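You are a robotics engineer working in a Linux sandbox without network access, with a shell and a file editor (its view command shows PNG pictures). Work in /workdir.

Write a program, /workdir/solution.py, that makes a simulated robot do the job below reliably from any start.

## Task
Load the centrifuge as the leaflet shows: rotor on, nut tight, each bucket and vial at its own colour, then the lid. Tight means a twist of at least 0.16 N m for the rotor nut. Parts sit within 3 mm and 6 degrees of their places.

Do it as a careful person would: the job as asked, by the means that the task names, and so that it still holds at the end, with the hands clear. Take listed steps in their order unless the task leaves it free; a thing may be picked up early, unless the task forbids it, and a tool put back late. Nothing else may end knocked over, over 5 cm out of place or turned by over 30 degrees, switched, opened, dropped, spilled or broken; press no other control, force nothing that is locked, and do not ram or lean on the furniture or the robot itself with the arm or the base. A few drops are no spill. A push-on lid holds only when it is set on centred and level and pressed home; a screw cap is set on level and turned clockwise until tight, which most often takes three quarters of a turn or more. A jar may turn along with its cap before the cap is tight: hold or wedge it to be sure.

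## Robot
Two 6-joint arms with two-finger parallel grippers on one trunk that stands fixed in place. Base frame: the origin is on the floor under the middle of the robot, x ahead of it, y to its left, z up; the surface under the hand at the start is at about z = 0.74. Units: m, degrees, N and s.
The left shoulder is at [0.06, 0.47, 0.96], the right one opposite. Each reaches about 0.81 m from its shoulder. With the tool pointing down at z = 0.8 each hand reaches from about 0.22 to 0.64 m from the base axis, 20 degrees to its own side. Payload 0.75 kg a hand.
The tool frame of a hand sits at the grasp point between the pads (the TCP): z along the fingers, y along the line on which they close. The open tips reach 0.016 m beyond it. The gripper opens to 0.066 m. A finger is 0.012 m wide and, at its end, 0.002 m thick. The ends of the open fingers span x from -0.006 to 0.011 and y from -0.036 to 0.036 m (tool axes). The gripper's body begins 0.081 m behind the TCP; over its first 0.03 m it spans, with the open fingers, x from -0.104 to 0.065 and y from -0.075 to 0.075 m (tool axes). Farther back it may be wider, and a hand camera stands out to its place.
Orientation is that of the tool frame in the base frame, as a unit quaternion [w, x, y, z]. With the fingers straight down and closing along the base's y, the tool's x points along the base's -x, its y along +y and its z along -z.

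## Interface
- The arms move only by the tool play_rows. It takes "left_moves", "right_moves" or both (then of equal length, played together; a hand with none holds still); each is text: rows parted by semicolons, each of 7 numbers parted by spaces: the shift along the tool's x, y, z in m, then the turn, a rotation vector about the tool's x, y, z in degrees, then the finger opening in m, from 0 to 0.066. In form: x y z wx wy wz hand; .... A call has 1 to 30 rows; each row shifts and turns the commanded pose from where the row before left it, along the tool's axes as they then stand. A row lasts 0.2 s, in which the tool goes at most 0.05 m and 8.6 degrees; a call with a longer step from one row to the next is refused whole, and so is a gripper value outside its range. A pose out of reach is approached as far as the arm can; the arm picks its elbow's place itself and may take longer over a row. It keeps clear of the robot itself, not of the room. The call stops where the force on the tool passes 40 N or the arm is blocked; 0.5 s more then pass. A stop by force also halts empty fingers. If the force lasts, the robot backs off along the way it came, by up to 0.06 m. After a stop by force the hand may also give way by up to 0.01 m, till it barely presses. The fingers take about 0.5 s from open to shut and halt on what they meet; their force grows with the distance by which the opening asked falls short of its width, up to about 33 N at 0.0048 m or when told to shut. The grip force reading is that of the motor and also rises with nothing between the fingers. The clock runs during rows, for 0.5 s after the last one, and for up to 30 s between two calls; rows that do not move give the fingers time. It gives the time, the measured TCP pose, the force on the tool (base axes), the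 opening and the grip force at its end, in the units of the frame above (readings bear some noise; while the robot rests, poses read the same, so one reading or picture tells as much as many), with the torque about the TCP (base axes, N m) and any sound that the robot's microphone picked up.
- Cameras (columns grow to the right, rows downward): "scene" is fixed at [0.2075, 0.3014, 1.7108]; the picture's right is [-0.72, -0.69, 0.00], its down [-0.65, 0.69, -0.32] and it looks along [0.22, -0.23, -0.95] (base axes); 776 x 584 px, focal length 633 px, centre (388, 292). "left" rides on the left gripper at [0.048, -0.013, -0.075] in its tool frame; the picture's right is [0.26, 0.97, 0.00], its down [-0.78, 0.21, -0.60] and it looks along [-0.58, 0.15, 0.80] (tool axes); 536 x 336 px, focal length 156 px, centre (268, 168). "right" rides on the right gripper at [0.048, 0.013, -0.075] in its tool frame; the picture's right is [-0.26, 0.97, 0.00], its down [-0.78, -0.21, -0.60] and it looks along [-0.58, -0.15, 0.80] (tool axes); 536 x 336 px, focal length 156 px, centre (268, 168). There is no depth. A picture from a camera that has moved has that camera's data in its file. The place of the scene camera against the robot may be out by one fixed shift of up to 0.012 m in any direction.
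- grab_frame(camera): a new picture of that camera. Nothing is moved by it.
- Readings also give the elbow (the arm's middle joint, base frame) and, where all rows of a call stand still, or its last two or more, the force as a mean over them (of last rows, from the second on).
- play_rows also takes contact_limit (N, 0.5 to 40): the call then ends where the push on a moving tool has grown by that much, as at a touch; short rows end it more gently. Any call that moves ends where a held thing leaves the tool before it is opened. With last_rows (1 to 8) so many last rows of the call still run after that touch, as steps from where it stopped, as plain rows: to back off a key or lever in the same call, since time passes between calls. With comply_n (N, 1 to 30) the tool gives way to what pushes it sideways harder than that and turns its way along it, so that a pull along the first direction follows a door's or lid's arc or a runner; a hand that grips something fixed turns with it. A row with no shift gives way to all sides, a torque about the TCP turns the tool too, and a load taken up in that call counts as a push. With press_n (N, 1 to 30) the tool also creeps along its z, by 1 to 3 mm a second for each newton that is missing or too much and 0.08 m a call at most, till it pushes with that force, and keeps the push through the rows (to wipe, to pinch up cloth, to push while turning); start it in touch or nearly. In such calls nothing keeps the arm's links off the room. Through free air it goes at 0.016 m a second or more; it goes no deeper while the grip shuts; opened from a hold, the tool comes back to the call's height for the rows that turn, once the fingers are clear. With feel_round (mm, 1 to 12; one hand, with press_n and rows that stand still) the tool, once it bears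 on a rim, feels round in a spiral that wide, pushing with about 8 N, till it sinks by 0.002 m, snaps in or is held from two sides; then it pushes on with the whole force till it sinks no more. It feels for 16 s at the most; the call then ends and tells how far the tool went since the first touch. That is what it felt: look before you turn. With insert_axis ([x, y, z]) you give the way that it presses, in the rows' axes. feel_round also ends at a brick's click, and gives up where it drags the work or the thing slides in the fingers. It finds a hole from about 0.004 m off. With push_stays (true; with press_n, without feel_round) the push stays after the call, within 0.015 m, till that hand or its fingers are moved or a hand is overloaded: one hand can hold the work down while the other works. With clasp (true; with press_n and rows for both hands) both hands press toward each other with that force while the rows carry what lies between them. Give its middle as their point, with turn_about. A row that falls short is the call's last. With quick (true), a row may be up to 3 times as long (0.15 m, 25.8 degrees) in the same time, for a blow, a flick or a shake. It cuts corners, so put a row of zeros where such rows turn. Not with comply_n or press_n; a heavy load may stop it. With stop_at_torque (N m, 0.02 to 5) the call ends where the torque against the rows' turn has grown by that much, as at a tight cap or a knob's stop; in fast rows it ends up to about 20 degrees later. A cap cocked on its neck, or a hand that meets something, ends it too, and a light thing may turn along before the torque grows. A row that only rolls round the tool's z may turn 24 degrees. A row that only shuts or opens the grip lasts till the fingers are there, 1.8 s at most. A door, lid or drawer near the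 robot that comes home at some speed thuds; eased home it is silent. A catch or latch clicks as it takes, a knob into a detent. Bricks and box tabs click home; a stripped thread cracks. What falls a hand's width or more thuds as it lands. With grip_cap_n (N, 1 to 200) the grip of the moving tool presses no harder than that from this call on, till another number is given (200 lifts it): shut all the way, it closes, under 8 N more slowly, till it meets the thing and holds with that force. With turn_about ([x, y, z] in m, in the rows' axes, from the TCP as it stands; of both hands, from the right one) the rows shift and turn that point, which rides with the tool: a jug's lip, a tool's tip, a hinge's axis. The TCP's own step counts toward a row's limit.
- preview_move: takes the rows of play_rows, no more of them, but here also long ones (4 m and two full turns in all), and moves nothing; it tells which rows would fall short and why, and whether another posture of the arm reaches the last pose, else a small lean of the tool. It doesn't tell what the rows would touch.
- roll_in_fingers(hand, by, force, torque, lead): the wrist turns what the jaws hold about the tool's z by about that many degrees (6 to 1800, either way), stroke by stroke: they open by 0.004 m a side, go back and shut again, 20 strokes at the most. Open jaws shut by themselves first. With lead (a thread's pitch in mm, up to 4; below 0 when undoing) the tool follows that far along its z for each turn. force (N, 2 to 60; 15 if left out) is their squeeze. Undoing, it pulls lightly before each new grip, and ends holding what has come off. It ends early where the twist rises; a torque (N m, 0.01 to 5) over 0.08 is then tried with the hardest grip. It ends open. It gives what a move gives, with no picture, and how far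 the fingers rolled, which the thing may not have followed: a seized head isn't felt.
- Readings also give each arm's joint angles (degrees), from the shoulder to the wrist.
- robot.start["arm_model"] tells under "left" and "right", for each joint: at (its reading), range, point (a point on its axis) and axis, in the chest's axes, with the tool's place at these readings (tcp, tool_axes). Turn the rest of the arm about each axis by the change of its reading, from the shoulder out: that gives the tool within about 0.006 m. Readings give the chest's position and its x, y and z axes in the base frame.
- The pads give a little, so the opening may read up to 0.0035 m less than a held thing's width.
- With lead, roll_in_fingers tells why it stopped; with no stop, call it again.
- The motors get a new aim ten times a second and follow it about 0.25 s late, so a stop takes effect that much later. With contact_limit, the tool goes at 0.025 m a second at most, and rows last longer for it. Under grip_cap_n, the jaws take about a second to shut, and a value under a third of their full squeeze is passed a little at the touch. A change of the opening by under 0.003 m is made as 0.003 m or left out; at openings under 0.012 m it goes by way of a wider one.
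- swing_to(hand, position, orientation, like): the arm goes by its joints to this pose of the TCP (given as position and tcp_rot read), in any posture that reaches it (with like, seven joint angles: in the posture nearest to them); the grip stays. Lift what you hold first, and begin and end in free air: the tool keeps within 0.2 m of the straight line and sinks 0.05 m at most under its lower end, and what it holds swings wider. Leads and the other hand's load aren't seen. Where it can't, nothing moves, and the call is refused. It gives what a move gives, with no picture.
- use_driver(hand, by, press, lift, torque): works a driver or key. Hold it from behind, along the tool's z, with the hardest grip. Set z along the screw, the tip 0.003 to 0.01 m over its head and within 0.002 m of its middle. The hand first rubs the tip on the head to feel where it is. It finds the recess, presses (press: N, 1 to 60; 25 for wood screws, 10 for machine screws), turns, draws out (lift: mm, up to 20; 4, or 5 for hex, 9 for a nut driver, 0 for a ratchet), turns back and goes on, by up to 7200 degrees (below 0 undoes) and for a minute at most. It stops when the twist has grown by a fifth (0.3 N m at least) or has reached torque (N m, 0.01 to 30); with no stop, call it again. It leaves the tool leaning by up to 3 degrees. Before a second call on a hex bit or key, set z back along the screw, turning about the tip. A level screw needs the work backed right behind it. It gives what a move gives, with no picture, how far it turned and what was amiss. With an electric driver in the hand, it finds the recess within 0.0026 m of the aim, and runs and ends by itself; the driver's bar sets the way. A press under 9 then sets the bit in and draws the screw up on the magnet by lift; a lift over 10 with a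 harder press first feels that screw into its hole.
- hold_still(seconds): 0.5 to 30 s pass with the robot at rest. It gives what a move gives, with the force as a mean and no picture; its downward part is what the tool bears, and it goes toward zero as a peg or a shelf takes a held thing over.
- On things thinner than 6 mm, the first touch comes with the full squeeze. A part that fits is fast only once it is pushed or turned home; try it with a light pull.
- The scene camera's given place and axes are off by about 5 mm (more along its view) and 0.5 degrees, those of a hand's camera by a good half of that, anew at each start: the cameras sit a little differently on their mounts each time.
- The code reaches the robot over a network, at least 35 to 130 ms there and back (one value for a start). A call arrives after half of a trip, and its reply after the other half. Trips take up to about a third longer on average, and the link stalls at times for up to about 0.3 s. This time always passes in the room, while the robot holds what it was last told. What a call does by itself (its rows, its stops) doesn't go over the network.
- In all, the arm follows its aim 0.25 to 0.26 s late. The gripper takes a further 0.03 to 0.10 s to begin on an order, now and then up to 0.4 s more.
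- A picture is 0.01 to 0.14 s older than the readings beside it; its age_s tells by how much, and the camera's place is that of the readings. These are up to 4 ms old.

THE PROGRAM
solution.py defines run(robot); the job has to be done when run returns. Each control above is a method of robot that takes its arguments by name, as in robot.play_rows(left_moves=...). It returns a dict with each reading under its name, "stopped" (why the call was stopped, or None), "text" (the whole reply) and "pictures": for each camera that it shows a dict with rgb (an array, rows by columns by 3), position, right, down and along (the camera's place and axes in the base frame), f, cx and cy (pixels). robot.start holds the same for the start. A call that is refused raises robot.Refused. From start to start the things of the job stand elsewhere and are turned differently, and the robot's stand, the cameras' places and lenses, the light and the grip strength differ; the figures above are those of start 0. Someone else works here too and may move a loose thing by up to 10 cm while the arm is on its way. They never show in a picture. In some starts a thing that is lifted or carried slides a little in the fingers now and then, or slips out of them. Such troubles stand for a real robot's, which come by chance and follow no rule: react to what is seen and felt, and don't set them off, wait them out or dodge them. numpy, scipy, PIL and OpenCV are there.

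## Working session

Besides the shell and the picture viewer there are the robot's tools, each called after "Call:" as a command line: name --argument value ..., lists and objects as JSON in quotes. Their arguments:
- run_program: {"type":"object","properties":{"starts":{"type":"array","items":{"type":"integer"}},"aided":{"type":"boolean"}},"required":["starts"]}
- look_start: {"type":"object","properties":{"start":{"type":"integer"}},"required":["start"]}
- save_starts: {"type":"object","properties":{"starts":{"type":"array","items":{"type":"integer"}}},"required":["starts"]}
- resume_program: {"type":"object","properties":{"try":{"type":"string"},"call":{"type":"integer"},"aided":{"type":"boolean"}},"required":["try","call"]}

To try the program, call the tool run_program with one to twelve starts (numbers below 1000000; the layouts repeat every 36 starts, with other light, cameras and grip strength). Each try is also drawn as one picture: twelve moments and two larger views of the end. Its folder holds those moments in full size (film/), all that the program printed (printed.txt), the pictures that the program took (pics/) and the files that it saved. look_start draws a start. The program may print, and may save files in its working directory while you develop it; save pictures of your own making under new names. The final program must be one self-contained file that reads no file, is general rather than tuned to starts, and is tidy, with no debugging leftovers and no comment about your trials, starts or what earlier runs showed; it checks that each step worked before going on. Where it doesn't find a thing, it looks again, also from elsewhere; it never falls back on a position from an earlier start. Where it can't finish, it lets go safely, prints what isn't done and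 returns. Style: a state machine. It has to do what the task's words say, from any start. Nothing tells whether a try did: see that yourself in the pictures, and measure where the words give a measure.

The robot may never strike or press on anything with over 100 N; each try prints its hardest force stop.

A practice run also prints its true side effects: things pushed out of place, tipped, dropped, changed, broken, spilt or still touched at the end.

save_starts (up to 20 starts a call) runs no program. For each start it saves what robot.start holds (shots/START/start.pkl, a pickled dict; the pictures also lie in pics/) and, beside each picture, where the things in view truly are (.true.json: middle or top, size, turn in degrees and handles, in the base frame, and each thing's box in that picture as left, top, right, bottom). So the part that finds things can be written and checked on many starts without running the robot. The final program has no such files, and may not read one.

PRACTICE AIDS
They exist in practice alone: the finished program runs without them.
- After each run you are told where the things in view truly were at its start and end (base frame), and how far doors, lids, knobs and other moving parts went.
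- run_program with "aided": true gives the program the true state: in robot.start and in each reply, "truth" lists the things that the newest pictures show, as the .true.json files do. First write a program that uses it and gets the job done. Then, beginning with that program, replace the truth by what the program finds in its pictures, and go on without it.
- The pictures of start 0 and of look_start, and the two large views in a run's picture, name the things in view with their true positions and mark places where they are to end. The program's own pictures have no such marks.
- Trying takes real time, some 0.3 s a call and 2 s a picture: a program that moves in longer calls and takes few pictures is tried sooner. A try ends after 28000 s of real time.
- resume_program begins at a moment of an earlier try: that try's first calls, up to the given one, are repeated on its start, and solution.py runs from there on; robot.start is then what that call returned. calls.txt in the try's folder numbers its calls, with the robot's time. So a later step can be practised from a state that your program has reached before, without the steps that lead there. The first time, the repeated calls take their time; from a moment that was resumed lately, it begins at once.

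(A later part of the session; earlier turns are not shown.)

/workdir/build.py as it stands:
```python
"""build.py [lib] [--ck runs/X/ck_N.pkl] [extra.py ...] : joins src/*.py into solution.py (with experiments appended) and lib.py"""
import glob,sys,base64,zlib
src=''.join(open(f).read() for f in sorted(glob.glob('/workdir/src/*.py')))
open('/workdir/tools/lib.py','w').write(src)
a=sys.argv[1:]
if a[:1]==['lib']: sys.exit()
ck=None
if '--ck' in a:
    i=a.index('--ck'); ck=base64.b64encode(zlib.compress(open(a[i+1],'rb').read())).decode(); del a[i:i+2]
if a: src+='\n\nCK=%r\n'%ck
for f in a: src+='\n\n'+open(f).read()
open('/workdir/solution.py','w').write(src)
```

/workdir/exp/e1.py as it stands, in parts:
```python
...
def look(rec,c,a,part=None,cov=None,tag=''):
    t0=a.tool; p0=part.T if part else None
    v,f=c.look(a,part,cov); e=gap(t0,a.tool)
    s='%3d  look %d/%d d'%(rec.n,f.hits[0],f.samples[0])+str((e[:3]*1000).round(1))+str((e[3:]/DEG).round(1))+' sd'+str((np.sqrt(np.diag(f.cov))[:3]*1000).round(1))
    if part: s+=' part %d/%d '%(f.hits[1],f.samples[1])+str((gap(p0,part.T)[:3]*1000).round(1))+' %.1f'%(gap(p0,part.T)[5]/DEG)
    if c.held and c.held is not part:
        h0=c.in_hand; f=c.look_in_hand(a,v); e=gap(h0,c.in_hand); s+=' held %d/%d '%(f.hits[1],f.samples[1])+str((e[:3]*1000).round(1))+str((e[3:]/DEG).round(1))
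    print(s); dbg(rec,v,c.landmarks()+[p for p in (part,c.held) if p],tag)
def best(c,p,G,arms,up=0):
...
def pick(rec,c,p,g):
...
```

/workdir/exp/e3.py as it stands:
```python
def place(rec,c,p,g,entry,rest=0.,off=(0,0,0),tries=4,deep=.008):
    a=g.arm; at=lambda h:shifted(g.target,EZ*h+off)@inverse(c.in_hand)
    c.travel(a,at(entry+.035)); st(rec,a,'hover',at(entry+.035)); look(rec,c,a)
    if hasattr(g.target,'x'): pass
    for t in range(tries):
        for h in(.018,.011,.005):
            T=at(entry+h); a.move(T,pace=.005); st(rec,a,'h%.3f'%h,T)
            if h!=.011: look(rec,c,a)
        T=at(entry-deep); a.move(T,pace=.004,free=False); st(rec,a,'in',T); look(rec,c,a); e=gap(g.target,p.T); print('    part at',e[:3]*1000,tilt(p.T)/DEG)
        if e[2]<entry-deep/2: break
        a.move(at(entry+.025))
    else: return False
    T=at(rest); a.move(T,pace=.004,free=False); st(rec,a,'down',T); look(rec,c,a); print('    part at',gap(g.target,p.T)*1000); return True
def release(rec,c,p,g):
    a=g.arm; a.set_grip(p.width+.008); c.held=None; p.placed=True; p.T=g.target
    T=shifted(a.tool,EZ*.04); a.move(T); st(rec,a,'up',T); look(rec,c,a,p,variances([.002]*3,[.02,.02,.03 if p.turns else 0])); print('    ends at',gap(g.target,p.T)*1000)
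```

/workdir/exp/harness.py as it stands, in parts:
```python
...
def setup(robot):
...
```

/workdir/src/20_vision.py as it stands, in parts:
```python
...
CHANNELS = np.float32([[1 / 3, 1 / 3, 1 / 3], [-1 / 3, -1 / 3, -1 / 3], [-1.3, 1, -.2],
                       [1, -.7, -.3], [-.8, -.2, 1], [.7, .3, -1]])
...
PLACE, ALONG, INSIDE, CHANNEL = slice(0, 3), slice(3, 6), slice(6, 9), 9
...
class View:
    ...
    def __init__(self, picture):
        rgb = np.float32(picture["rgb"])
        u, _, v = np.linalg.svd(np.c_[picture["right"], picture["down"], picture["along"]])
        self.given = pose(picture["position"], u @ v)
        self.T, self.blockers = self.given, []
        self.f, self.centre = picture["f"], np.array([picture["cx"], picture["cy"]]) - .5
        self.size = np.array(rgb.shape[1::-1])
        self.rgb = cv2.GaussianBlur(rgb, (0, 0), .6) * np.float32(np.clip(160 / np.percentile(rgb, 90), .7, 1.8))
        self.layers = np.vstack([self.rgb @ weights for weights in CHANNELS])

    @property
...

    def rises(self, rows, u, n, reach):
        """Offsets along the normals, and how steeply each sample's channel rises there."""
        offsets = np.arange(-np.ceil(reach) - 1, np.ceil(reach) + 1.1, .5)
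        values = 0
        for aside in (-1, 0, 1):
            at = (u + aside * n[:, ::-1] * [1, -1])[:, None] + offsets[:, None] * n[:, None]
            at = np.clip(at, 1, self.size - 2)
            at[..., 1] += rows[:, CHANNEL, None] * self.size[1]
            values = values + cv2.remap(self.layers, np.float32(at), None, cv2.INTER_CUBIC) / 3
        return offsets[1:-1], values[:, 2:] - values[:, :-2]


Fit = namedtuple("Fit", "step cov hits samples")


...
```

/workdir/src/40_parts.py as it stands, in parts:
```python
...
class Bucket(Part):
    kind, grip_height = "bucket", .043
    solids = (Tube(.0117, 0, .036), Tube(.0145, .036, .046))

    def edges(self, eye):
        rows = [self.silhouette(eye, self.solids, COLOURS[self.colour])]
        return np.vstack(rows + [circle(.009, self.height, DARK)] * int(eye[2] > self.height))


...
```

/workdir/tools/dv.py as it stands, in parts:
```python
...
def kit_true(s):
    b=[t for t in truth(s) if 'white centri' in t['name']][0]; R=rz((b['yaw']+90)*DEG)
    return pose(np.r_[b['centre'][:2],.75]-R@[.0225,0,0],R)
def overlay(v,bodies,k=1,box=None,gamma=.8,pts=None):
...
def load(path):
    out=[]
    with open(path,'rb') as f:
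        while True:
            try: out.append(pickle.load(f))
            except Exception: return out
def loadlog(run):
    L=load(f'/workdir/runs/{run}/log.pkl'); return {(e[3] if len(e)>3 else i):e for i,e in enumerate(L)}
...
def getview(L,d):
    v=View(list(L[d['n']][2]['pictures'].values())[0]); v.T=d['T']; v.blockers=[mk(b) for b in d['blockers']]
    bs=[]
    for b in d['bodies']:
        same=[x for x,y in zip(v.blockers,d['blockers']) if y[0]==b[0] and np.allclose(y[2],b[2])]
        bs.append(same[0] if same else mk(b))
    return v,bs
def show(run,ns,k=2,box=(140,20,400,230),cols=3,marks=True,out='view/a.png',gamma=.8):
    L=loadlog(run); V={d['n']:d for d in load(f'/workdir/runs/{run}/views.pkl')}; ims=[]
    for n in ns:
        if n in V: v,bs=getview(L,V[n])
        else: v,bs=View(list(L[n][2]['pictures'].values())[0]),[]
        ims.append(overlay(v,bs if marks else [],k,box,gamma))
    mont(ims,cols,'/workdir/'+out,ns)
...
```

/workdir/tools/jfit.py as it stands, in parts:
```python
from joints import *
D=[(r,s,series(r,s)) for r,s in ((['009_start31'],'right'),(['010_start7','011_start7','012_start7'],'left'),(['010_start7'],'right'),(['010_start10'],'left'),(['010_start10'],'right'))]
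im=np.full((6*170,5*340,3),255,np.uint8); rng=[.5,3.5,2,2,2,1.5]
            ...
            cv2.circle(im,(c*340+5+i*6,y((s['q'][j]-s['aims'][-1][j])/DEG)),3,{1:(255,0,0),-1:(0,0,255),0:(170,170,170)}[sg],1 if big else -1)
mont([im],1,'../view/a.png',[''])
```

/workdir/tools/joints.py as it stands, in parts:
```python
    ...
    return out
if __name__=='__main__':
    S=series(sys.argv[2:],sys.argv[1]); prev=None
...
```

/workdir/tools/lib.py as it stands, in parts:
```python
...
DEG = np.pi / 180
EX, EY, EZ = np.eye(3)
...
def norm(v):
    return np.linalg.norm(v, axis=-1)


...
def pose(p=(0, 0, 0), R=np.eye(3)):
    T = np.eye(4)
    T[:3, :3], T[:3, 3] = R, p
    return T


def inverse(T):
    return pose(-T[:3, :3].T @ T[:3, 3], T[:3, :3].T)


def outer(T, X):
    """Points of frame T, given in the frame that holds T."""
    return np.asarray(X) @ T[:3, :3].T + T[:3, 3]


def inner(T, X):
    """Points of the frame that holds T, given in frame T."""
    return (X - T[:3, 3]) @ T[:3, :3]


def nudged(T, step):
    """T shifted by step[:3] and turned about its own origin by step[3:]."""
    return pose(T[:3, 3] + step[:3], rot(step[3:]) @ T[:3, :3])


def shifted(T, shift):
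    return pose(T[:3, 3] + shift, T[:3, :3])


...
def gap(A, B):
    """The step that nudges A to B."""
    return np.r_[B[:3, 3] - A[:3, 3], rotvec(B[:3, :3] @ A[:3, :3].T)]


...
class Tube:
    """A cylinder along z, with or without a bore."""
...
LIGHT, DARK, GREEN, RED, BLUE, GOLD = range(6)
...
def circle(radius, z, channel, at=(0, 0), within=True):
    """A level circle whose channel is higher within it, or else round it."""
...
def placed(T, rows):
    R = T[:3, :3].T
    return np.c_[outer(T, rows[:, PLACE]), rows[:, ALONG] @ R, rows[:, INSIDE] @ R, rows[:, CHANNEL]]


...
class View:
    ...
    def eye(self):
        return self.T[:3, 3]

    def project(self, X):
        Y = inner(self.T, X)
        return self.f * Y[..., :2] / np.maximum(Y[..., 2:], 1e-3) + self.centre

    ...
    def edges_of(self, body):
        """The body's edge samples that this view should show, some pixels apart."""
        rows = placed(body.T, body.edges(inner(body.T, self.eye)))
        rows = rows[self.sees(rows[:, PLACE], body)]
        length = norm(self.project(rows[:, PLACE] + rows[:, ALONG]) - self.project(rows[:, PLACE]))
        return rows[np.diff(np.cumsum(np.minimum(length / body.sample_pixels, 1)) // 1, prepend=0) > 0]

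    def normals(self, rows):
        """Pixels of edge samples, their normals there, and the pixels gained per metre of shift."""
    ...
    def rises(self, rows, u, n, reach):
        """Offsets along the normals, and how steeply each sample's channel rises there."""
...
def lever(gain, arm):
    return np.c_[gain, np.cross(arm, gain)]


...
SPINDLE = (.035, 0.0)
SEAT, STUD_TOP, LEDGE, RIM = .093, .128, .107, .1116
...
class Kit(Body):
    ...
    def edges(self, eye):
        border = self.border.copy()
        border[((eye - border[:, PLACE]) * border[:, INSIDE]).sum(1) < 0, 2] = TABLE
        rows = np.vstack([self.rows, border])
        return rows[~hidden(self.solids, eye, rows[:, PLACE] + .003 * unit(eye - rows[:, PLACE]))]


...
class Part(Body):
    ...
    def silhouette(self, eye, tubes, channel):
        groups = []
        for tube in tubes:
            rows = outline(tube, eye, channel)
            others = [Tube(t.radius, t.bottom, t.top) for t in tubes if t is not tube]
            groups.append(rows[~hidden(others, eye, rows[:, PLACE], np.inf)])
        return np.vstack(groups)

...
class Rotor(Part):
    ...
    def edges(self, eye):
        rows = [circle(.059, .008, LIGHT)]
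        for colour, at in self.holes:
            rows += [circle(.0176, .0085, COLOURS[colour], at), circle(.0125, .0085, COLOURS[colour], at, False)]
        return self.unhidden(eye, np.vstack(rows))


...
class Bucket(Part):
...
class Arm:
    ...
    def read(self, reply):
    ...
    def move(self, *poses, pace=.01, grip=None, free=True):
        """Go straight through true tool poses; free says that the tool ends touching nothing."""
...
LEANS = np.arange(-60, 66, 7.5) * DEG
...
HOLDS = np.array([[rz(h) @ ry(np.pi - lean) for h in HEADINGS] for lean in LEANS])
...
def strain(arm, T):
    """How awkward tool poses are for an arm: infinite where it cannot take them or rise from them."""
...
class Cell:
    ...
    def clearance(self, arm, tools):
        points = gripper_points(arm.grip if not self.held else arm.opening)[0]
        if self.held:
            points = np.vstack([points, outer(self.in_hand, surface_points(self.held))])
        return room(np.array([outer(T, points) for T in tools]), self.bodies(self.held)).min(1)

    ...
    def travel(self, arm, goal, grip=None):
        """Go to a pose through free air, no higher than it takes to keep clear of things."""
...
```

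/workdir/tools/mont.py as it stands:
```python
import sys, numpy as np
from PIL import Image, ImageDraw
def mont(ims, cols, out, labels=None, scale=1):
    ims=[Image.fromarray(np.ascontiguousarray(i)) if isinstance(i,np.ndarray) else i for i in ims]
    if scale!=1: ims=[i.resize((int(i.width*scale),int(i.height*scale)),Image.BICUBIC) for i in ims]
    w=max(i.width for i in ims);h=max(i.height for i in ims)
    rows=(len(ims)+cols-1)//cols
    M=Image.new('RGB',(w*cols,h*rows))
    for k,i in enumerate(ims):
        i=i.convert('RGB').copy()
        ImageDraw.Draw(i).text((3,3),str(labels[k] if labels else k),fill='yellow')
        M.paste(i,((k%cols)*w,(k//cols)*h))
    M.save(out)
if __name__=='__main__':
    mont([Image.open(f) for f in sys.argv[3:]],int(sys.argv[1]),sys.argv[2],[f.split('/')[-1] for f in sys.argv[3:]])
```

View /workdir/view/a.png

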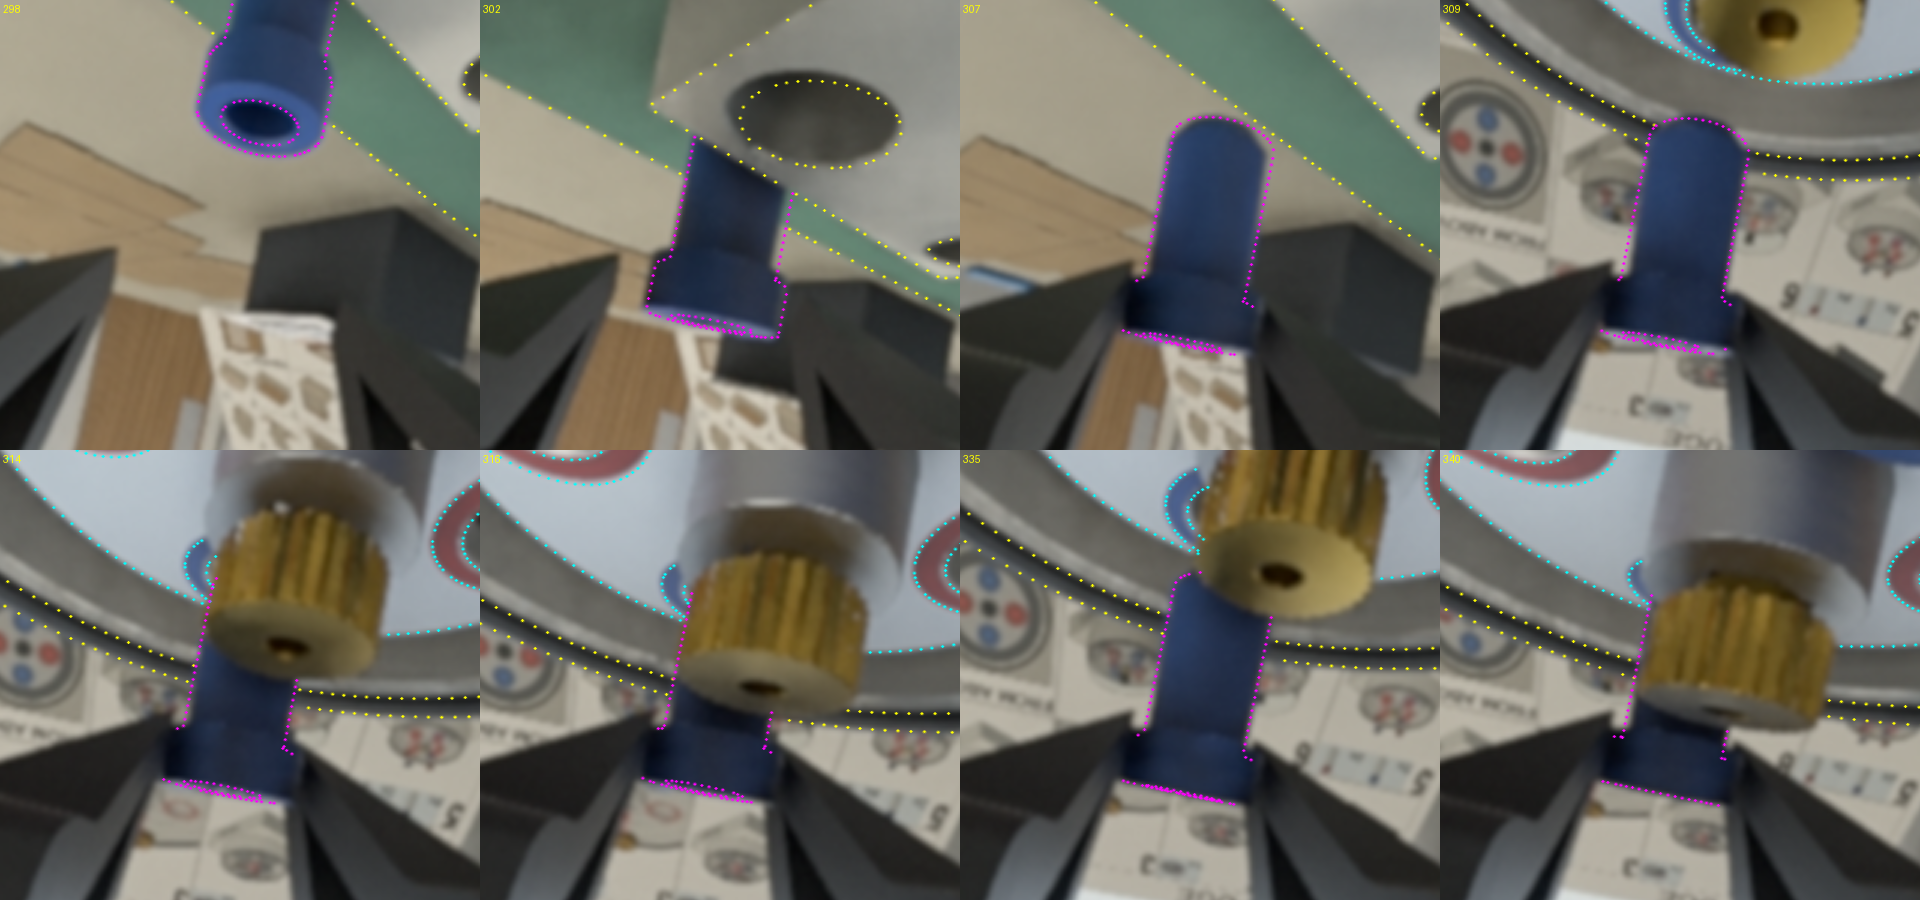

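```bash
cd /workdir/tools && cat > dims.py <<'E'
from dv import *
from scipy.optimize import least_squares
def offsets(v,body,reach=2.5):
    rows=v.edges_of(body); u,n,gain=v.normals(rows); off,r=v.rises(rows,u,n,reach)
    k=np.argmax(r[:,1:-1],1)+1; b,p,a=(r[np.arange(len(k)),k+d] for d in(-1,0,1))
    e=off[k]+np.clip(.25*(b-a)/np.minimum(b-2*p+a,-1e-6),-.5,.5); ok=(p>6)&(p>=np.maximum(a,b))
    return rows[ok],(u+n*e[:,None])[ok],n[ok],p[ok]
def fitdims(groups,make,x0,rounds=4,free=None):
    """groups: list of (list of views, T0, dof mask); make(x,T)->part. Returns x"""
    x=np.array(x0,float); Ts=[g[1] for g in groups]
    for it in range(rounds):
        Js,es=[],[]; N=len(x)+6*len(groups)
        for gi,(views,_,sd) in enumerate(groups):
            for v in views:
                p=make(x,Ts[gi]); v.blockers=[b for b in v.blockers if not(isinstance(b,Part) and b.kind==p.kind and norm(b.T[:3,3]-p.T[:3,3])<.015)]
                rows,U,n,w=offsets(v,p,3 if it<2 else 1.5); u,n,gain=v.normals(rows); e=((U-u)*n).sum(1)
                J=np.zeros((len(e),N)); J[:,len(x)+6*gi:len(x)+6*gi+6]=lever(gain,rows[:,:3]-p.T[:3,3])
                for i in range(len(x)):
                    y=x.copy(); y[i]+=1e-5; q=make(y,Ts[gi]); r2=placed(q.T,q.edges(inner(q.T,v.eye)))
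                    d=norm(rows[:,None,:3]-r2[None,:,:3])+(rows[:,None,9]!=r2[None,:,9]); j=d.argmin(1); dX=(r2[j,:3]-rows[:,:3])*(d.min(1)<3e-5)[:,None]
                    J[:,i]=(gain*dX).sum(1)/1e-5
                Js.append(J); es.append(e)
        J,e=np.vstack(Js),np.hstack(es); W=np.diag(1/np.r_[[.003]*len(x),np.hstack([g[2] for g in groups])+1e-9]**2)
        cur=np.r_[np.zeros(len(x)),np.hstack([gap(g[1],T) for g,T in zip(groups,Ts)])]; d=np.zeros(N)
        for _ in range(6):
            w=1/(1+((e-J@d)/.5)**2)**2/.5**2; C=np.linalg.inv(W+J.T@(J*w[:,None])); d=C@(J.T@(w*e)-W@cur)
        x+=d[:len(x)]; Ts=[nudged(T,d[len(x)+6*i:len(x)+6*i+6]) for i,T in enumerate(Ts)]
    print('dims',x*1000,'sd',np.sqrt(np.diag(C))[:len(x)]*1000,'rms',np.median(abs(e-J@d)),len(e)); print([(gap(g[1],T)[:3]*1000).round(1) for g,T in zip(groups,Ts)])
    return x,Ts
def views_of(run,ns):
    L=loadlog(run); V={d['n']:d for d in load(f'/workdir/runs/{run}/views.pkl')}
    return [getview(L,V[n])[0] for n in ns]
if __name__=='__main__':
    K=kit_true(7); at=lambda x,y:pose(inner(K,np.array([x,y,.75])))
    def make(x,T):
        p=Bucket(T,'blue'); p.solids=(Tube(x[0],0,x[2]),Tube(x[1],x[2],x[3]))
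        p.edges=lambda eye:np.vstack([p.silhouette(eye,p.solids,BLUE),circle(x[4],x[3],DARK)]); return p
    G=[(views_of('012_start7',[273,275,277]),at(.326,-.064),[.001,.001,.0003,0,0,0]),(views_of('014_start7',[298,300,302]),at(.365,-.205),[.001,.001,.0003,0,0,0])]
    x,Ts=fitdims(G,make,[.0113,.0142,.035,.046,.009])
    ims=[overlay(v,[make(x,T)],5,(lambda c:(c[0]-45,c[1]-50,c[0]+45,c[1]+50))(v.project(outer(T,EZ*.025)))) for (vs,_,_),T in zip(G,Ts) for v in vs]
    mont(ims,3,'../view/a.png')
E
python dims.py
```

```text
dims [10.81 14.48 35.96 47.12  8.24] sd [0.06 0.06 0.28 0.26 0.07] rms 0.442703584675465 591
[array([-0.5, -0.1,  0.4]), array([-0.3, -0.4, -0.3])]
```

View /workdir/view/a.png

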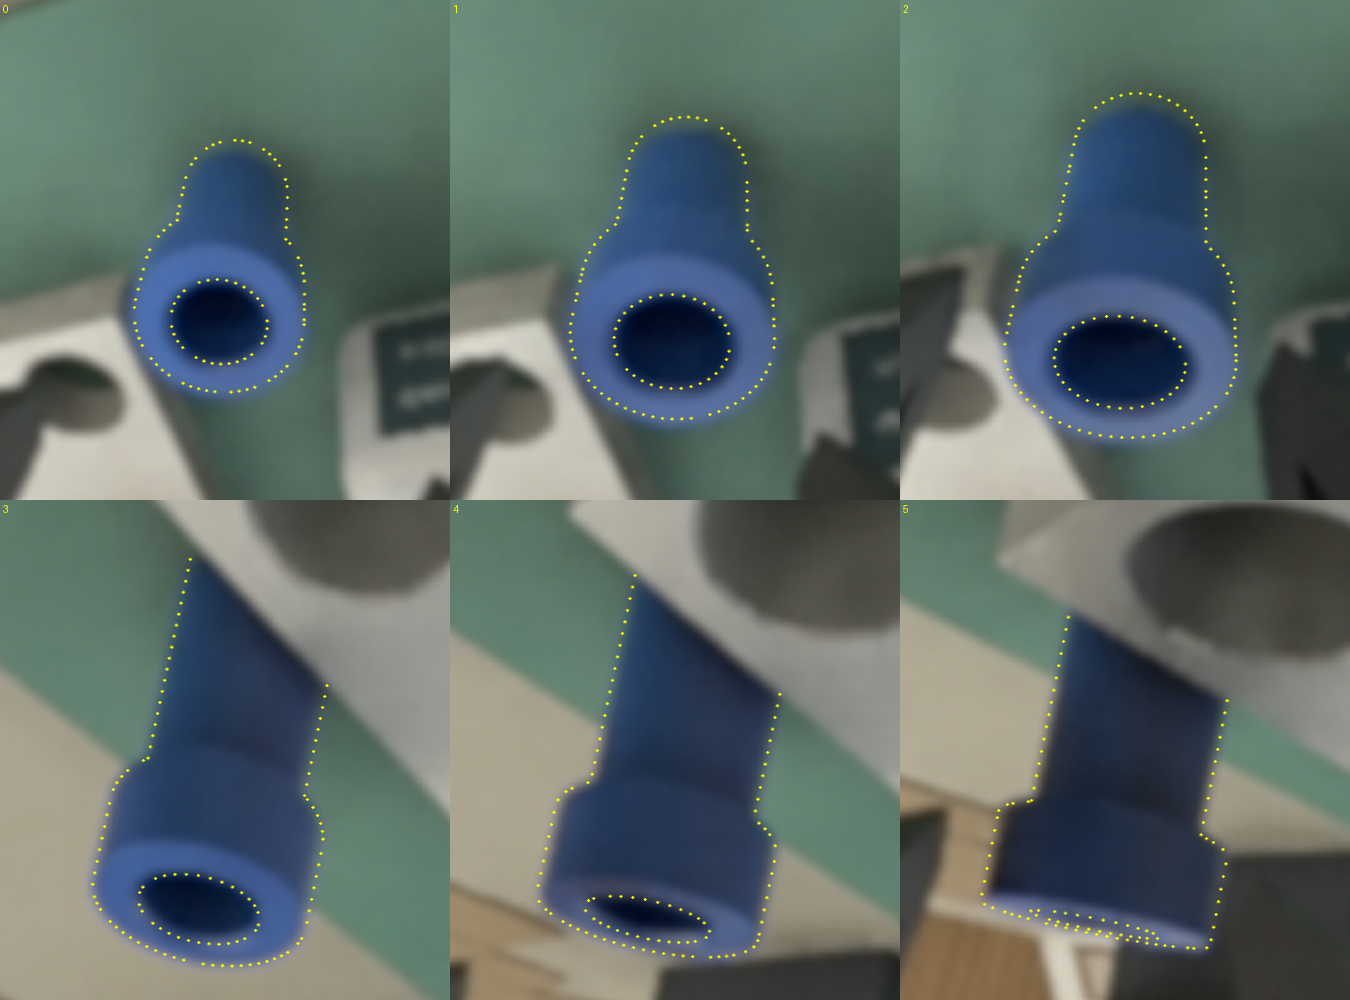

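```bash
cd /workdir && python - <<'E'
p='src/20_vision.py'; s=open(p).read()
a=s.index('    def rises(self'); b=s.index('Fit = namedtuple')
s=s[:a]+'''    def rises(self, rows, u, n, reach):
        """Offsets along the normals, and how steeply each sample's channel rises there."""
        offsets = np.arange(-np.ceil(reach) - 1, np.ceil(reach) + 1.1, .5)
        colours = 0
        for aside in (-1, 0, 1):
            at = (u + aside * n[:, ::-1] * [1, -1])[:, None] + offsets[:, None] * n[:, None]
            colours = colours + cv2.remap(self.rgb, np.float32(at), None, cv2.INTER_CUBIC, None, cv2.BORDER_REPLICATE) / 3
        slopes, channel = colours[:, 2:] - colours[:, :-2], rows[:, CHANNEL].astype(int)
        rises = np.einsum("ijk,ik->ij", slopes, CHANNELS[channel])
        # Colour is blurred more than brightness, so brightness sharpens a colour's edge.
        return offsets[1:-1], rises + (channel > DARK)[:, None] * np.clip(rises / 5, 0, 1) * abs(slopes.mean(2))


'''+s[b:]
s=s.replace("        self.layers = np.vstack([self.rgb @ weights for weights in CHANNELS])\n","")
open(p,'w').write(s)
p='tools/dims.py'; s=open(p).read()
s=s.replace("p.solids=(Tube(x[0],0,x[2]),","p.solids=(Tube(x[5],0,x[6]),Tube(x[0],x[6],x[2]),").replace("[.0113,.0142,.035,.046,.009]","[.0108,.0142,.035,.046,.0083,.008,.003]")
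s=s.replace("    x,Ts=fitdims","    V={d['n']:d for r in('012_start7','014_start7') for d in load(f'/workdir/runs/{r}/views.pkl')}\n    G+=[(views_of(r,[n]),V[n]['bodies'][-1][2] if n<290 else pose(inner(K,np.array([.365,-.203,.792]))),[.002]*3+[.03]*2+[0]) for r,n in(('012_start7',281),('014_start7',307))]\n    x,Ts=fitdims").replace("mont(ims,3","mont(ims,4")
open(p,'w').write(s)
E
python build.py lib; cd tools; python dims.py
```

```text
dims [10.72 14.61 35.74 47.    8.67  5.89  2.86] sd [0.04 0.05 0.26 0.24 0.06 0.6  0.33] rms 0.3372882237959094 840
[array([ 0. , -0.2,  0.6]), array([ 0.2, -1. , -0.5]), array([-3.3,  1.1,  1.9]), array([-0.6, -2.1, -0.9])]
```

View /workdir/view/a.png

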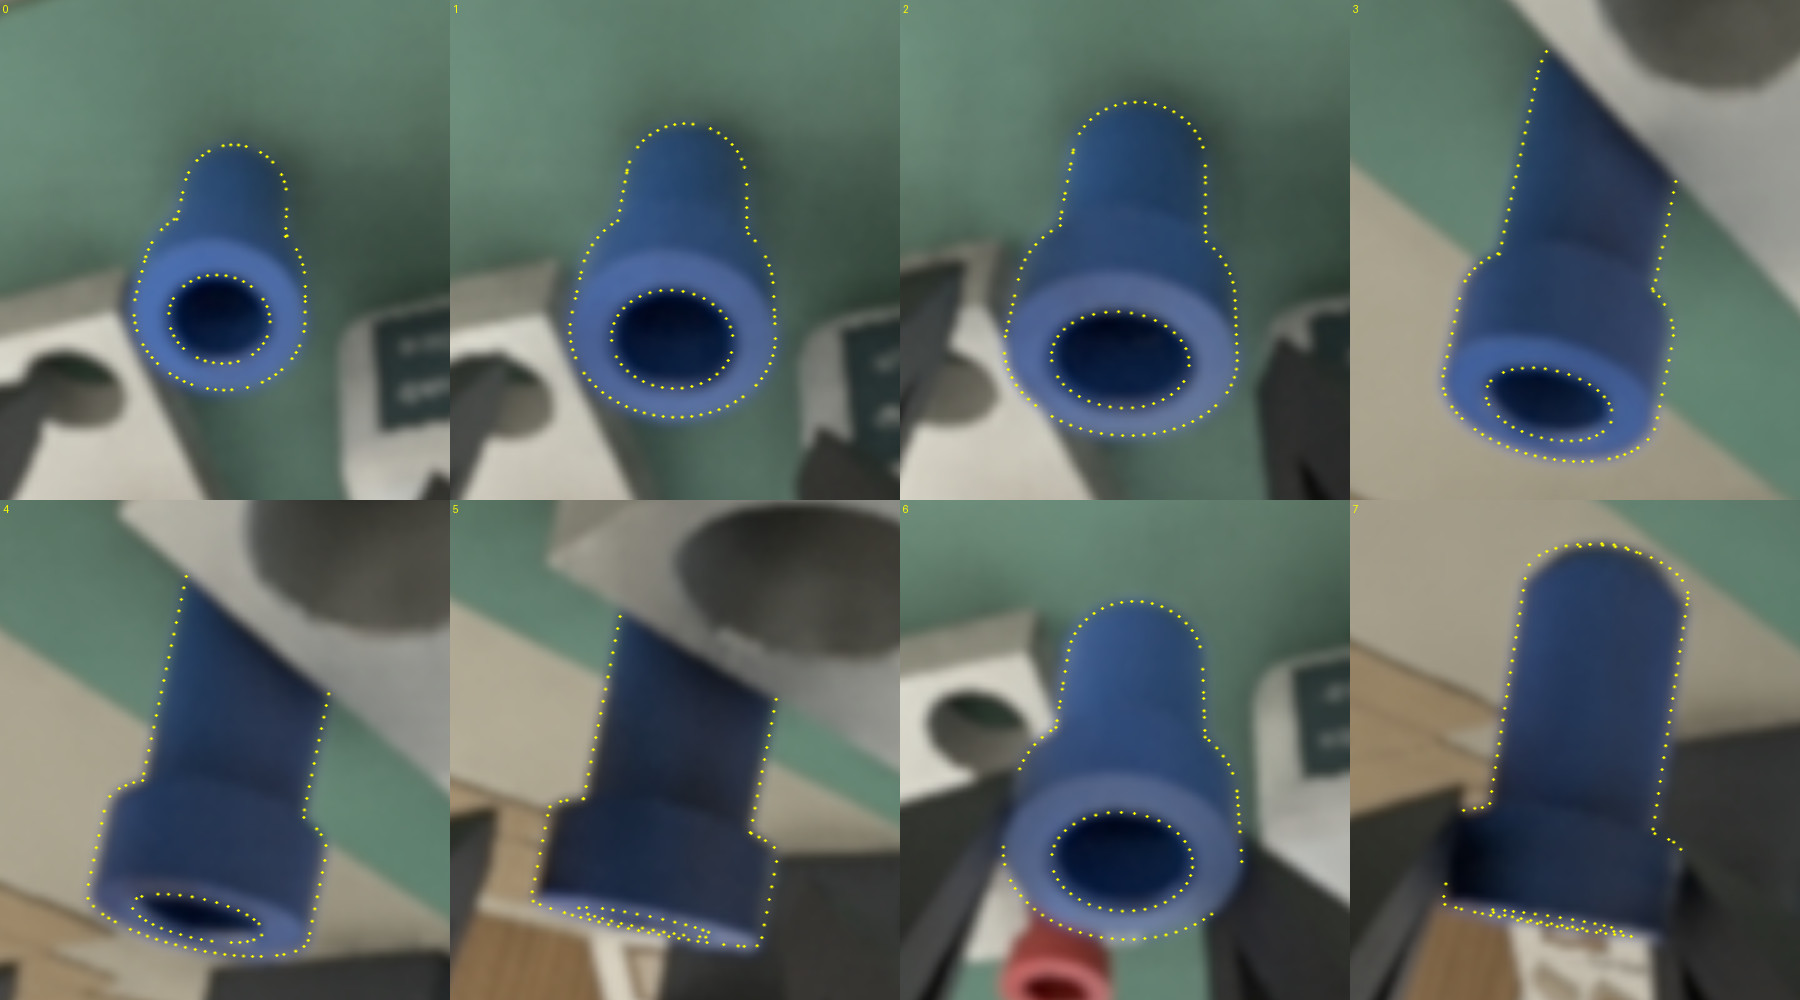

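```bash
cd /workdir && python - <<'E'
p='src/40_parts.py'; s=open(p).read()
s=s.replace("(Tube(.0117, 0, .036), Tube(.0145, .036, .046))","(Tube(.0107, .002, .0355), Tube(.0145, .0355, .0465))").replace("circle(.009, self.height, DARK)","circle(.0086, self.height, DARK)")
open(p,'w').write(s)
E
cat > exp/e7.py <<'E'
def get(c,k,col=None): return [p for p in c.parts if p.kind==k and p.colour==col and not p.placed]
def viewpoint(c,a,X,dist,lean):
    T=np.tile(np.eye(4),(36,1,1)); T[:,:3,:3]=HOLDS[np.argmin(abs(LEANS-lean*DEG))]
    T[:,:3,3]=X-T[:,:3,:3]@(a.mount[:3,3]+a.mount[:3,2]*dist)
    cost=strain(a,T)+np.where(c.clearance(a,T)>.015,0,np.inf); assert np.isfinite(cost).any()
    return T[np.argmin(cost)]
def run(robot):
    rec,c=setup(robot); a=c.arms[0]; c.active=a
    for X in ([-.1,.2,.03],[-.17,.18,.02],get(c,'lid')[0].middle):
        for dist,lean in((.17,-15),(.15,0),(.16,30)):
            try: T=viewpoint(c,a,np.array(X),dist,lean)
            except AssertionError: print('none'); continue
            c.travel(a,T); look(rec,c,a)
    ck(rec,c)
    p=min([p for p in get(c,'vial','red')+get(c,'vial','blue') if not p.info['tilt']],key=lambda p:p.T[0,3]); home=p.T
    g=best(c,p,home,[a],.002); pick(rec,c,p,g)
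    c.travel(a,shifted(a.tool,[.1,0,.1])); look(rec,c,a)
    c.travel(a,shifted(g.target,EZ*.02)@inverse(c.in_hand)); look(rec,c,a); a.move(g.target@inverse(c.in_hand),pace=.004,free=False); release(rec,c,p,g); p.placed=False
    ck(rec,c)
    p=get(c,'lid')[0]; g=best(c,p,pose((*SPINDLE,LEDGE)),[a],.002); pick(rec,c,p,g); ck(rec,(c,p,g))
    place(rec,c,p,g,.006,-.003,tries=1,deep=.004); release(rec,c,p,g)
E
python build.py exp/harness.py exp/e1.py exp/e3.py exp/e7.py
```

```text
(no output)
```

Call:
run_program --starts '[3,24]' --aided true

```text
start 3: the program ran to its end; ended at 88 s after 65 calls; force stops 0; side effects: none; picture: runs/015_start3/film.png
truly, at the start (base frame, m): white centrifuge middle [0.482, 0.074, 0.814], turned -86.0 degrees; rotor middle [0.588, -0.122, 0.762], turned 155.0 degrees; red bucket middle [0.441, -0.089, 0.773], turned 94.0 degrees; red vial middle [0.388, 0.216, 0.78], turned 94.0 degrees; red bucket middle [0.306, -0.221, 0.763], turned 44.0 degrees; red vial middle [0.26, 0.198, 0.748], turned -91.0 degrees; blue bucket middle [0.445, -0.154, 0.773], turned 94.0 degrees; blue vial middle [0.325, 0.308, 0.78], turned 43.0 degrees; blue bucket middle [0.379, -0.093, 0.773], turned 94.0 degrees; blue vial middle [0.384, 0.268, 0.78], turned 94.0 degrees; centrifuge lid middle [0.529, 0.294, 0.778], turned 90.0 degrees; rotor nut middle [0.367, 0.329, 0.758], turned 94.0 degrees; green kit board middle [0.46, 0.073, 0.758], turned -86.0 degrees; green lead middle [0.589, 0.445, 0.743]; sample label middle [0.536, -0.335, 0.815], turned -90.0 degrees
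truly, at the end (base frame, m): white centrifuge middle [0.482, 0.074, 0.814], turned -86.0 degrees; rotor middle [0.588, -0.122, 0.762], turned 155.0 degrees; red bucket middle [0.441, -0.089, 0.773], turned 94.0 degrees; red vial middle [0.388, 0.216, 0.78], turned 94.0 degrees; red bucket middle [0.306, -0.221, 0.763], turned 44.0 degrees; red vial middle [0.26, 0.198, 0.748], turned -91.0 degrees; blue bucket middle [0.445, -0.154, 0.773], turned 94.0 degrees; blue vial middle [0.322, 0.312, 0.78], turned 43.0 degrees; blue bucket middle [0.379, -0.093, 0.773], turned 94.0 degrees; blue vial middle [0.384, 0.268, 0.78], turned 94.0 degrees; centrifuge lid middle [0.496, 0.075, 0.883], turned 60.0 degrees; rotor nut middle [0.367, 0.329, 0.758], turned 94.0 degrees; green kit board middle [0.46, 0.073, 0.758], turned -86.0 degrees; brown mailer left front ear middle [0.318, -0.505, 0.741], turned to -0.0 degrees (shut 90.0, open 0.0); brown mailer left wall top middle [0.415, -0.465, 0.741], turned to 0.0 degrees (shut 90.0, open 0.0); brown mailer left inner wall middle [0.415, -0.431, 0.741], turned to 0.0 degrees (shut 90.0, open 0.0)
truly, parts that move: brown mailer left front ear turns from 90 (shut) to 0 (open) degrees: -0 at the start, -0 to -0 on the way, -0 at the end; brown mailer left wall top turns from 90 (shut) to 0 (open) degrees: 0 at the start, 0 to 0 on the way, 0 at the end; brown mailer left inner wall turns from 90 (shut) to 0 (open) degrees: 0 at the start, 0 to 0 on the way, 0 at the end; brown mailer left outer wall turns from 90 (shut) to 0 (open) degrees: 0 at the start, 0 to 0 on the way, 0 at the end
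. ] [0.7 1.1 0.8] F [-4.6  0.5  2.9] op 0.0346
 46  look 31/38 d[-0.  -0.1  0. ][ 0.  0. -0.] sd[1.1 0.9 0.9] part 26/63 [0.1 0.1 0. ] 0.0
 47 down2     err [-1.1 -1.  -0.3] [-0.3  0.  -0.3] tr [-0.4 -4.9 -1.6 -0.6  7.   0.2] [0.7 1.1 0.8] F [-3.8  1.2  2.8] op 0.0346
 48 shut      err [ 0.3  1.5 -0.3] [ 0.  -0.2  0.4] tr [-0.4 -4.9 -1.6 -0.6  7.   0.2] [0.7 1.1 0.8] F [0.  0.  2.4] op 0.025
 49  look 28/33 d[ 0.   0.2 -0.3][-0.  0. -0.] sd[1.1 0.9 0.9] part 16/55 [ 0. -1.  0.] -0.0
    hold err [-0.58 -2.71 -0.42  2.76  3.63  5.85]
 50 lift      err [ 4.3 -0.7 -3. ] [0.3 0.1 0.4] tr [-0.4 -4.4 -2.  -0.4  7.2  0.1] [0.7 1.4 0.8] F [ 1.5  0.7 -8. ] op 0.025
 51  look 36/37 d[ 0.1 -0.2 -0. ][-0. -0. -0.] sd[1.3 1.  1.1] held 16/55 [ 0.1  0.  -0.1][-0.   0.1  0. ]
CHECKPOINT 51
 52 hover     err [ 10.4  -9.3 -33.5] [1.9 1.2 0.5] tr [-0.5  0.5 -5.3  0.   7.9 -0.3] [0.7 1.3 1. ] F [ 17.3 -14.4   0.1] op 0.025
 53  look 254/351 d[-0.1  0.4 -1.8][ 0.3 -0.1  0.3] sd[0.4 0.3 0.2] held 16/55 [ 0.1 -0.  -0.1][-0.   0.1  0. ]
 54 h0.018    err [ 7.2 -3.4 19.8] [-1.2 -1.6  0.6] tr [-0.4  0.4 -7.3  0.3  8.7 -0.6] [0.7 1.2 1.1] F [ 15.5 -13.2   0.6] op 0.025
 55  look 339/370 d[ 0.  -0.3  0.1][0.1 0.  0. ] sd[0.5 0.3 0.2] held 16/55 [ 0.1  0.1 -0.1][-0.   0.1  0. ]
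 56 h0.011    err [ 0.2  2.  -1.8] [-0.1 -0.1  0.2] tr [-0.3  0.2 -6.7  0.3  8.3 -0.6] [0.8 1.3 1.1] F [ 6.4 -5.2  0.4] op 0.025
 57 h0.005    err [1.  1.2 4.1] [-0.3 -0.3  0.2] tr [-0.3 -0.  -6.6  0.4  8.2 -0.6] [0.8 1.3 1.1] F [-11.4   9.3  -3.2] op 0.025
 58  look 252/344 d[ 0.2 -0.1  0.2][-0.  -0.1 -0. ] sd[0.4 0.3 0.2] held 16/55 [ 0.1  0.  -0. ][-0.  0.  0.]
 59 in        err [-1.9  1.   0.7] [-0.1 -0.2  0. ] tr [-0.3 -0.  -6.6  0.4  8.2 -0.6] [0.8 1.3 1.1] F [ 2.  -0.5  1.4] op 0.025
 60  look 233/334 d[-0.   0.  -0.1][ 0.  0. -0.] sd[0.3 0.3 0.2] held 16/55 [ 0.1 -0.  -0.1][ 0.   0.1 -0. ]
    part at [-1.84  1.    2.65] 0.12178017171175498
 61 down      err [-1.2  0.1  4.5] [-0.4 -0.4 -0.1] tr [-0.3 -0.  -6.6  0.4  8.2 -0.6] [0.8 1.3 1.1] F [-8.1  6.6 -0.2] op 0.025
 62  look 218/325 d[ 0.3 -0.2  0.2][-0.1  0.  -0.1] sd[0.3 0.3 0.2] held 16/55 [ 0.1  0.  -0.1][-0.  0.  0.]
    part at [-0.55 -0.56  1.74 -7.73 -5.58 -4.23]
 64 up        err [ 3.3 -3.1 13.1] [-1.  -1.   0.2] tr [-0.3 -0.1 -7.4  0.4  8.5 -0.7] [0.8 1.3 1. ] F [-1.   1.2 -4.1] op 0.0278
 65  look 355/391 d[-0.2 -0.2 -0.3][ 0.  -0.   0.2] sd[0.5 0.4 0.3] part 18/52 [0.9 2.7 0. ] -0.0
    ends at [  0.92   2.69   0.03 -10.34   5.51  -0.  ]

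start 24: the program ran to its end; ended at 81 s after 64 calls; force stops 0; side effects: none; picture: runs/015_start24/film.png
truly, at the start (base frame, m): white centrifuge middle [0.498, 0.055, 0.814], turned -92.0 degrees; rotor middle [0.606, -0.151, 0.762], turned 29.0 degrees; red bucket middle [0.441, -0.103, 0.773], turned 88.0 degrees; red vial middle [0.418, 0.206, 0.78], turned 88.0 degrees; red bucket middle [0.32, -0.131, 0.773], turned 132.0 degrees; red vial middle [0.346, 0.237, 0.78], turned -155.0 degrees; blue bucket middle [0.406, -0.28, 0.753], turned 8.0 degrees; blue vial middle [0.341, 0.301, 0.78], turned -49.0 degrees; blue bucket middle [0.379, -0.101, 0.773], turned 88.0 degrees; blue vial middle [0.42, 0.258, 0.78], turned 88.0 degrees; centrifuge lid middle [0.55, 0.265, 0.778], turned 88.0 degrees; rotor nut middle [0.359, 0.344, 0.758], turned -32.0 degrees; green kit board middle [0.476, 0.056, 0.758], turned -92.0 degrees; sample label middle [0.536, -0.335, 0.815], turned -90.0 degrees; label feeder middle [0.571, -0.335, 0.777], turned -90.0 degrees
truly, at the end (base frame, m): white centrifuge middle [0.498, 0.055, 0.814], turned -92.0 degrees; rotor middle [0.606, -0.151, 0.762], turned 29.0 degrees; red bucket middle [0.441, -0.103, 0.773], turned 88.0 degrees; red vial middle [0.418, 0.206, 0.78], turned 88.0 degrees; red bucket middle [0.32, -0.131, 0.773], turned 132.0 degrees; red vial middle [0.346, 0.237, 0.78], turned -155.0 degrees; blue bucket middle [0.406, -0.28, 0.753], turned 8.0 degrees; blue vial middle [0.339, 0.3, 0.78], turned -49.0 degrees; blue bucket middle [0.379, -0.101, 0.773], turned 88.0 degrees; blue vial middle [0.42, 0.258, 0.78], turned 88.0 degrees; centrifuge lid middle [0.512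, 0.056, 0.883], turned 68.0 degrees; rotor nut middle [0.359, 0.344, 0.758], turned -32.0 degrees; green kit board middle [0.476, 0.056, 0.758], turned -92.0 degrees; brown mailer left front ear middle [0.318, -0.505, 0.741], turned to -0.0 degrees (shut 90.0, open 0.0); brown mailer left wall top middle [0.415, -0.465, 0.741], turned to 0.0 degrees (shut 90.0, open 0.0); brown mailer left inner wall middle [0.415, -0.431, 0.741], turned to 0.0 degrees (shut 90.0, open 0.0)
truly, parts that move: brown mailer left front ear turns from 90 (shut) to 0 (open) degrees: -0 at the start, -0 to -0 on the way, -0 at the end; brown mailer left wall top turns from 90 (shut) to 0 (open) degrees: 0 at the start, 0 to 0 on the way, 0 at the end; brown mailer left inner wall turns from 90 (shut) to 0 (open) degrees: 0 at the start, 0 to 0 on the way, 0 at the end; brown mailer left outer wall turns from 90 (shut) to 0 (open) degrees: 0 at the start, 0 to 0 on the way, 0 at the end
] [0.8 0.9 1. ] F [ 1.4 -1.3  3.3] op 0.0344
 45  look 30/35 d[-0.1 -0.1  0.3][ 0.  -0.1 -0. ] sd[1.1 0.9 0.8] part 24/65 [0.2 0.1 0. ] 0.0
 46 down2     err [ 0.1 -0.8 -0.2] [ 0.1  0.3 -0. ] tr [ 0.2  0.7 -0.2  0.6  0.5 -0.4] [0.9 0.9 0.9] F [-9.   3.4  1.8] op 0.0344
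 47 shut      err [1.9 1.5 0.1] [0.1 0.1 0.1] tr [ 0.2  0.7 -0.2  0.6  0.5 -0.4] [0.9 0.9 0.9] F [-0.8  0.6  2. ] op 0.0248
 48  look 30/35 d[-0.   0.1 -0.2][ 0. -0.  0.] sd[1.1 0.8 0.8] part 16/59 [ 0.3 -0.4  0. ] 0.0
    hold err [ 0.69 -2.56 -0.32  1.98 -1.23  1.41]
 49 lift      err [-1.8  0.8 -3. ] [ 0.   0.2 -0.2] tr [ 0.2  0.7 -0.   0.5  0.3 -0.3] [0.9 0.9 1. ] F [ 1.4 -0.3 -7.8] op 0.0248
 50  look 37/40 d[ 0.  -0.2 -0.1][-0. -0. -0.] sd[1.2 1.  1.1] held 18/58 [-0.2 -0.1 -0.1][ 0.  -0.1 -0. ]
CHECKPOINT 50
 51 hover     err [-3.2 -1.9 -8.2] [ 0.8  0.8 -0.7] tr [ 0.   1.2  0.   0.4  0.4 -0. ] [0.8 0.9 1. ] F [ 14.2 -12.8   0.3] op 0.0248
 52  look 334/392 d[ 1.2  0.3 -0.1][ 0.4 -0.3  0.2] sd[0.5 0.3 0.3] held 20/57 [-0.2 -0.  -0. ][-0.  -0.2  0. ]
 53 h0.018    err [ 0.7  1.5 -1.1] [0.4 0.1 0. ] tr [ 0.1  1.4 -0.1  0.6  0.7  0. ] [0.8 0.9 1. ] F [ 15.1 -14.8  -1. ] op 0.0248
 54  look 321/380 d[-0.1 -0.   0.1][-0. -0.  0.] sd[0.4 0.2 0.2] held 19/57 [-0.  0.  0.][-0.  -0.1  0. ]
 55 h0.011    err [ 0.3  0.1 -0.3] [-0.2 -0.2  0.1] tr [ 0.1  1.3  0.1  0.6  0.4 -0. ] [0.8 1.  1. ] F [ 3.3 -2.2  2. ] op 0.0248
 56 h0.005    err [ 0.  -0.5  1.3] [-0.4 -0.4  0.1] tr [ 0.1  1.1  0.3  0.6  0.1 -0.1] [0.8 1.  1. ] F [ 2.2 -2.4  2.2] op 0.0248
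 57  look 263/364 d[0.  0.2 0.3][0.1 0.  0. ] sd[0.4 0.2 0.2] held 21/57 [-0.1  0.   0.1][-0.1 -0.2  0. ]
 58 in        err [-2.4 -0.1  0. ] [ 0.2  0.3 -0.2] tr [ 0.1  1.1  0.3  0.6  0.1 -0.1] [0.8 1.  1. ] F [-6.2  6.7  1.1] op 0.0248
 59  look 242/370 d[-0.  -0.1 -0.1][-0. -0. -0.] sd[0.3 0.2 0.2] held 19/57 [ 0.  -0.  -0.1][-0.1 -0.1  0. ]
    part at [-2.71  0.    2.01] 0.2639907538287814
 60 down      err [-1.1 -1.   2.5] [ 0.  -0.1 -0.1] tr [ 0.1  1.1  0.3  0.6  0.1 -0.1] [0.8 1.  1. ] F [-3.4  2.5  3.1] op 0.0248
 61  look 234/364 d[0.2 0.2 0.1][-0. -0.  0.] sd[0.3 0.2 0.2] held 19/57 [-0.1  0.1 -0.1][-0.1 -0.2  0. ]
    part at [-0.72 -0.79 -0.27 -1.06 -4.5  -1.36]
 63 up        err [ 0.7 -0.7  4.4] [-0.3 -0.1 -0.1] tr [ 0.1  1.1  0.   0.6  0.3 -0. ] [0.7 1.  0.8] F [ 2.2 -0.7 -4.4] op 0.028
 64  look 329/399 d[-0.  -0.4 -0.3][ 0.  -0.  -0.1] sd[0.4 0.3 0.2] part 24/59 [ 0.5  3.  -0.4] -0.0
    ends at [  0.47   2.97  -0.39 -15.85   2.97  -0.  ]
```

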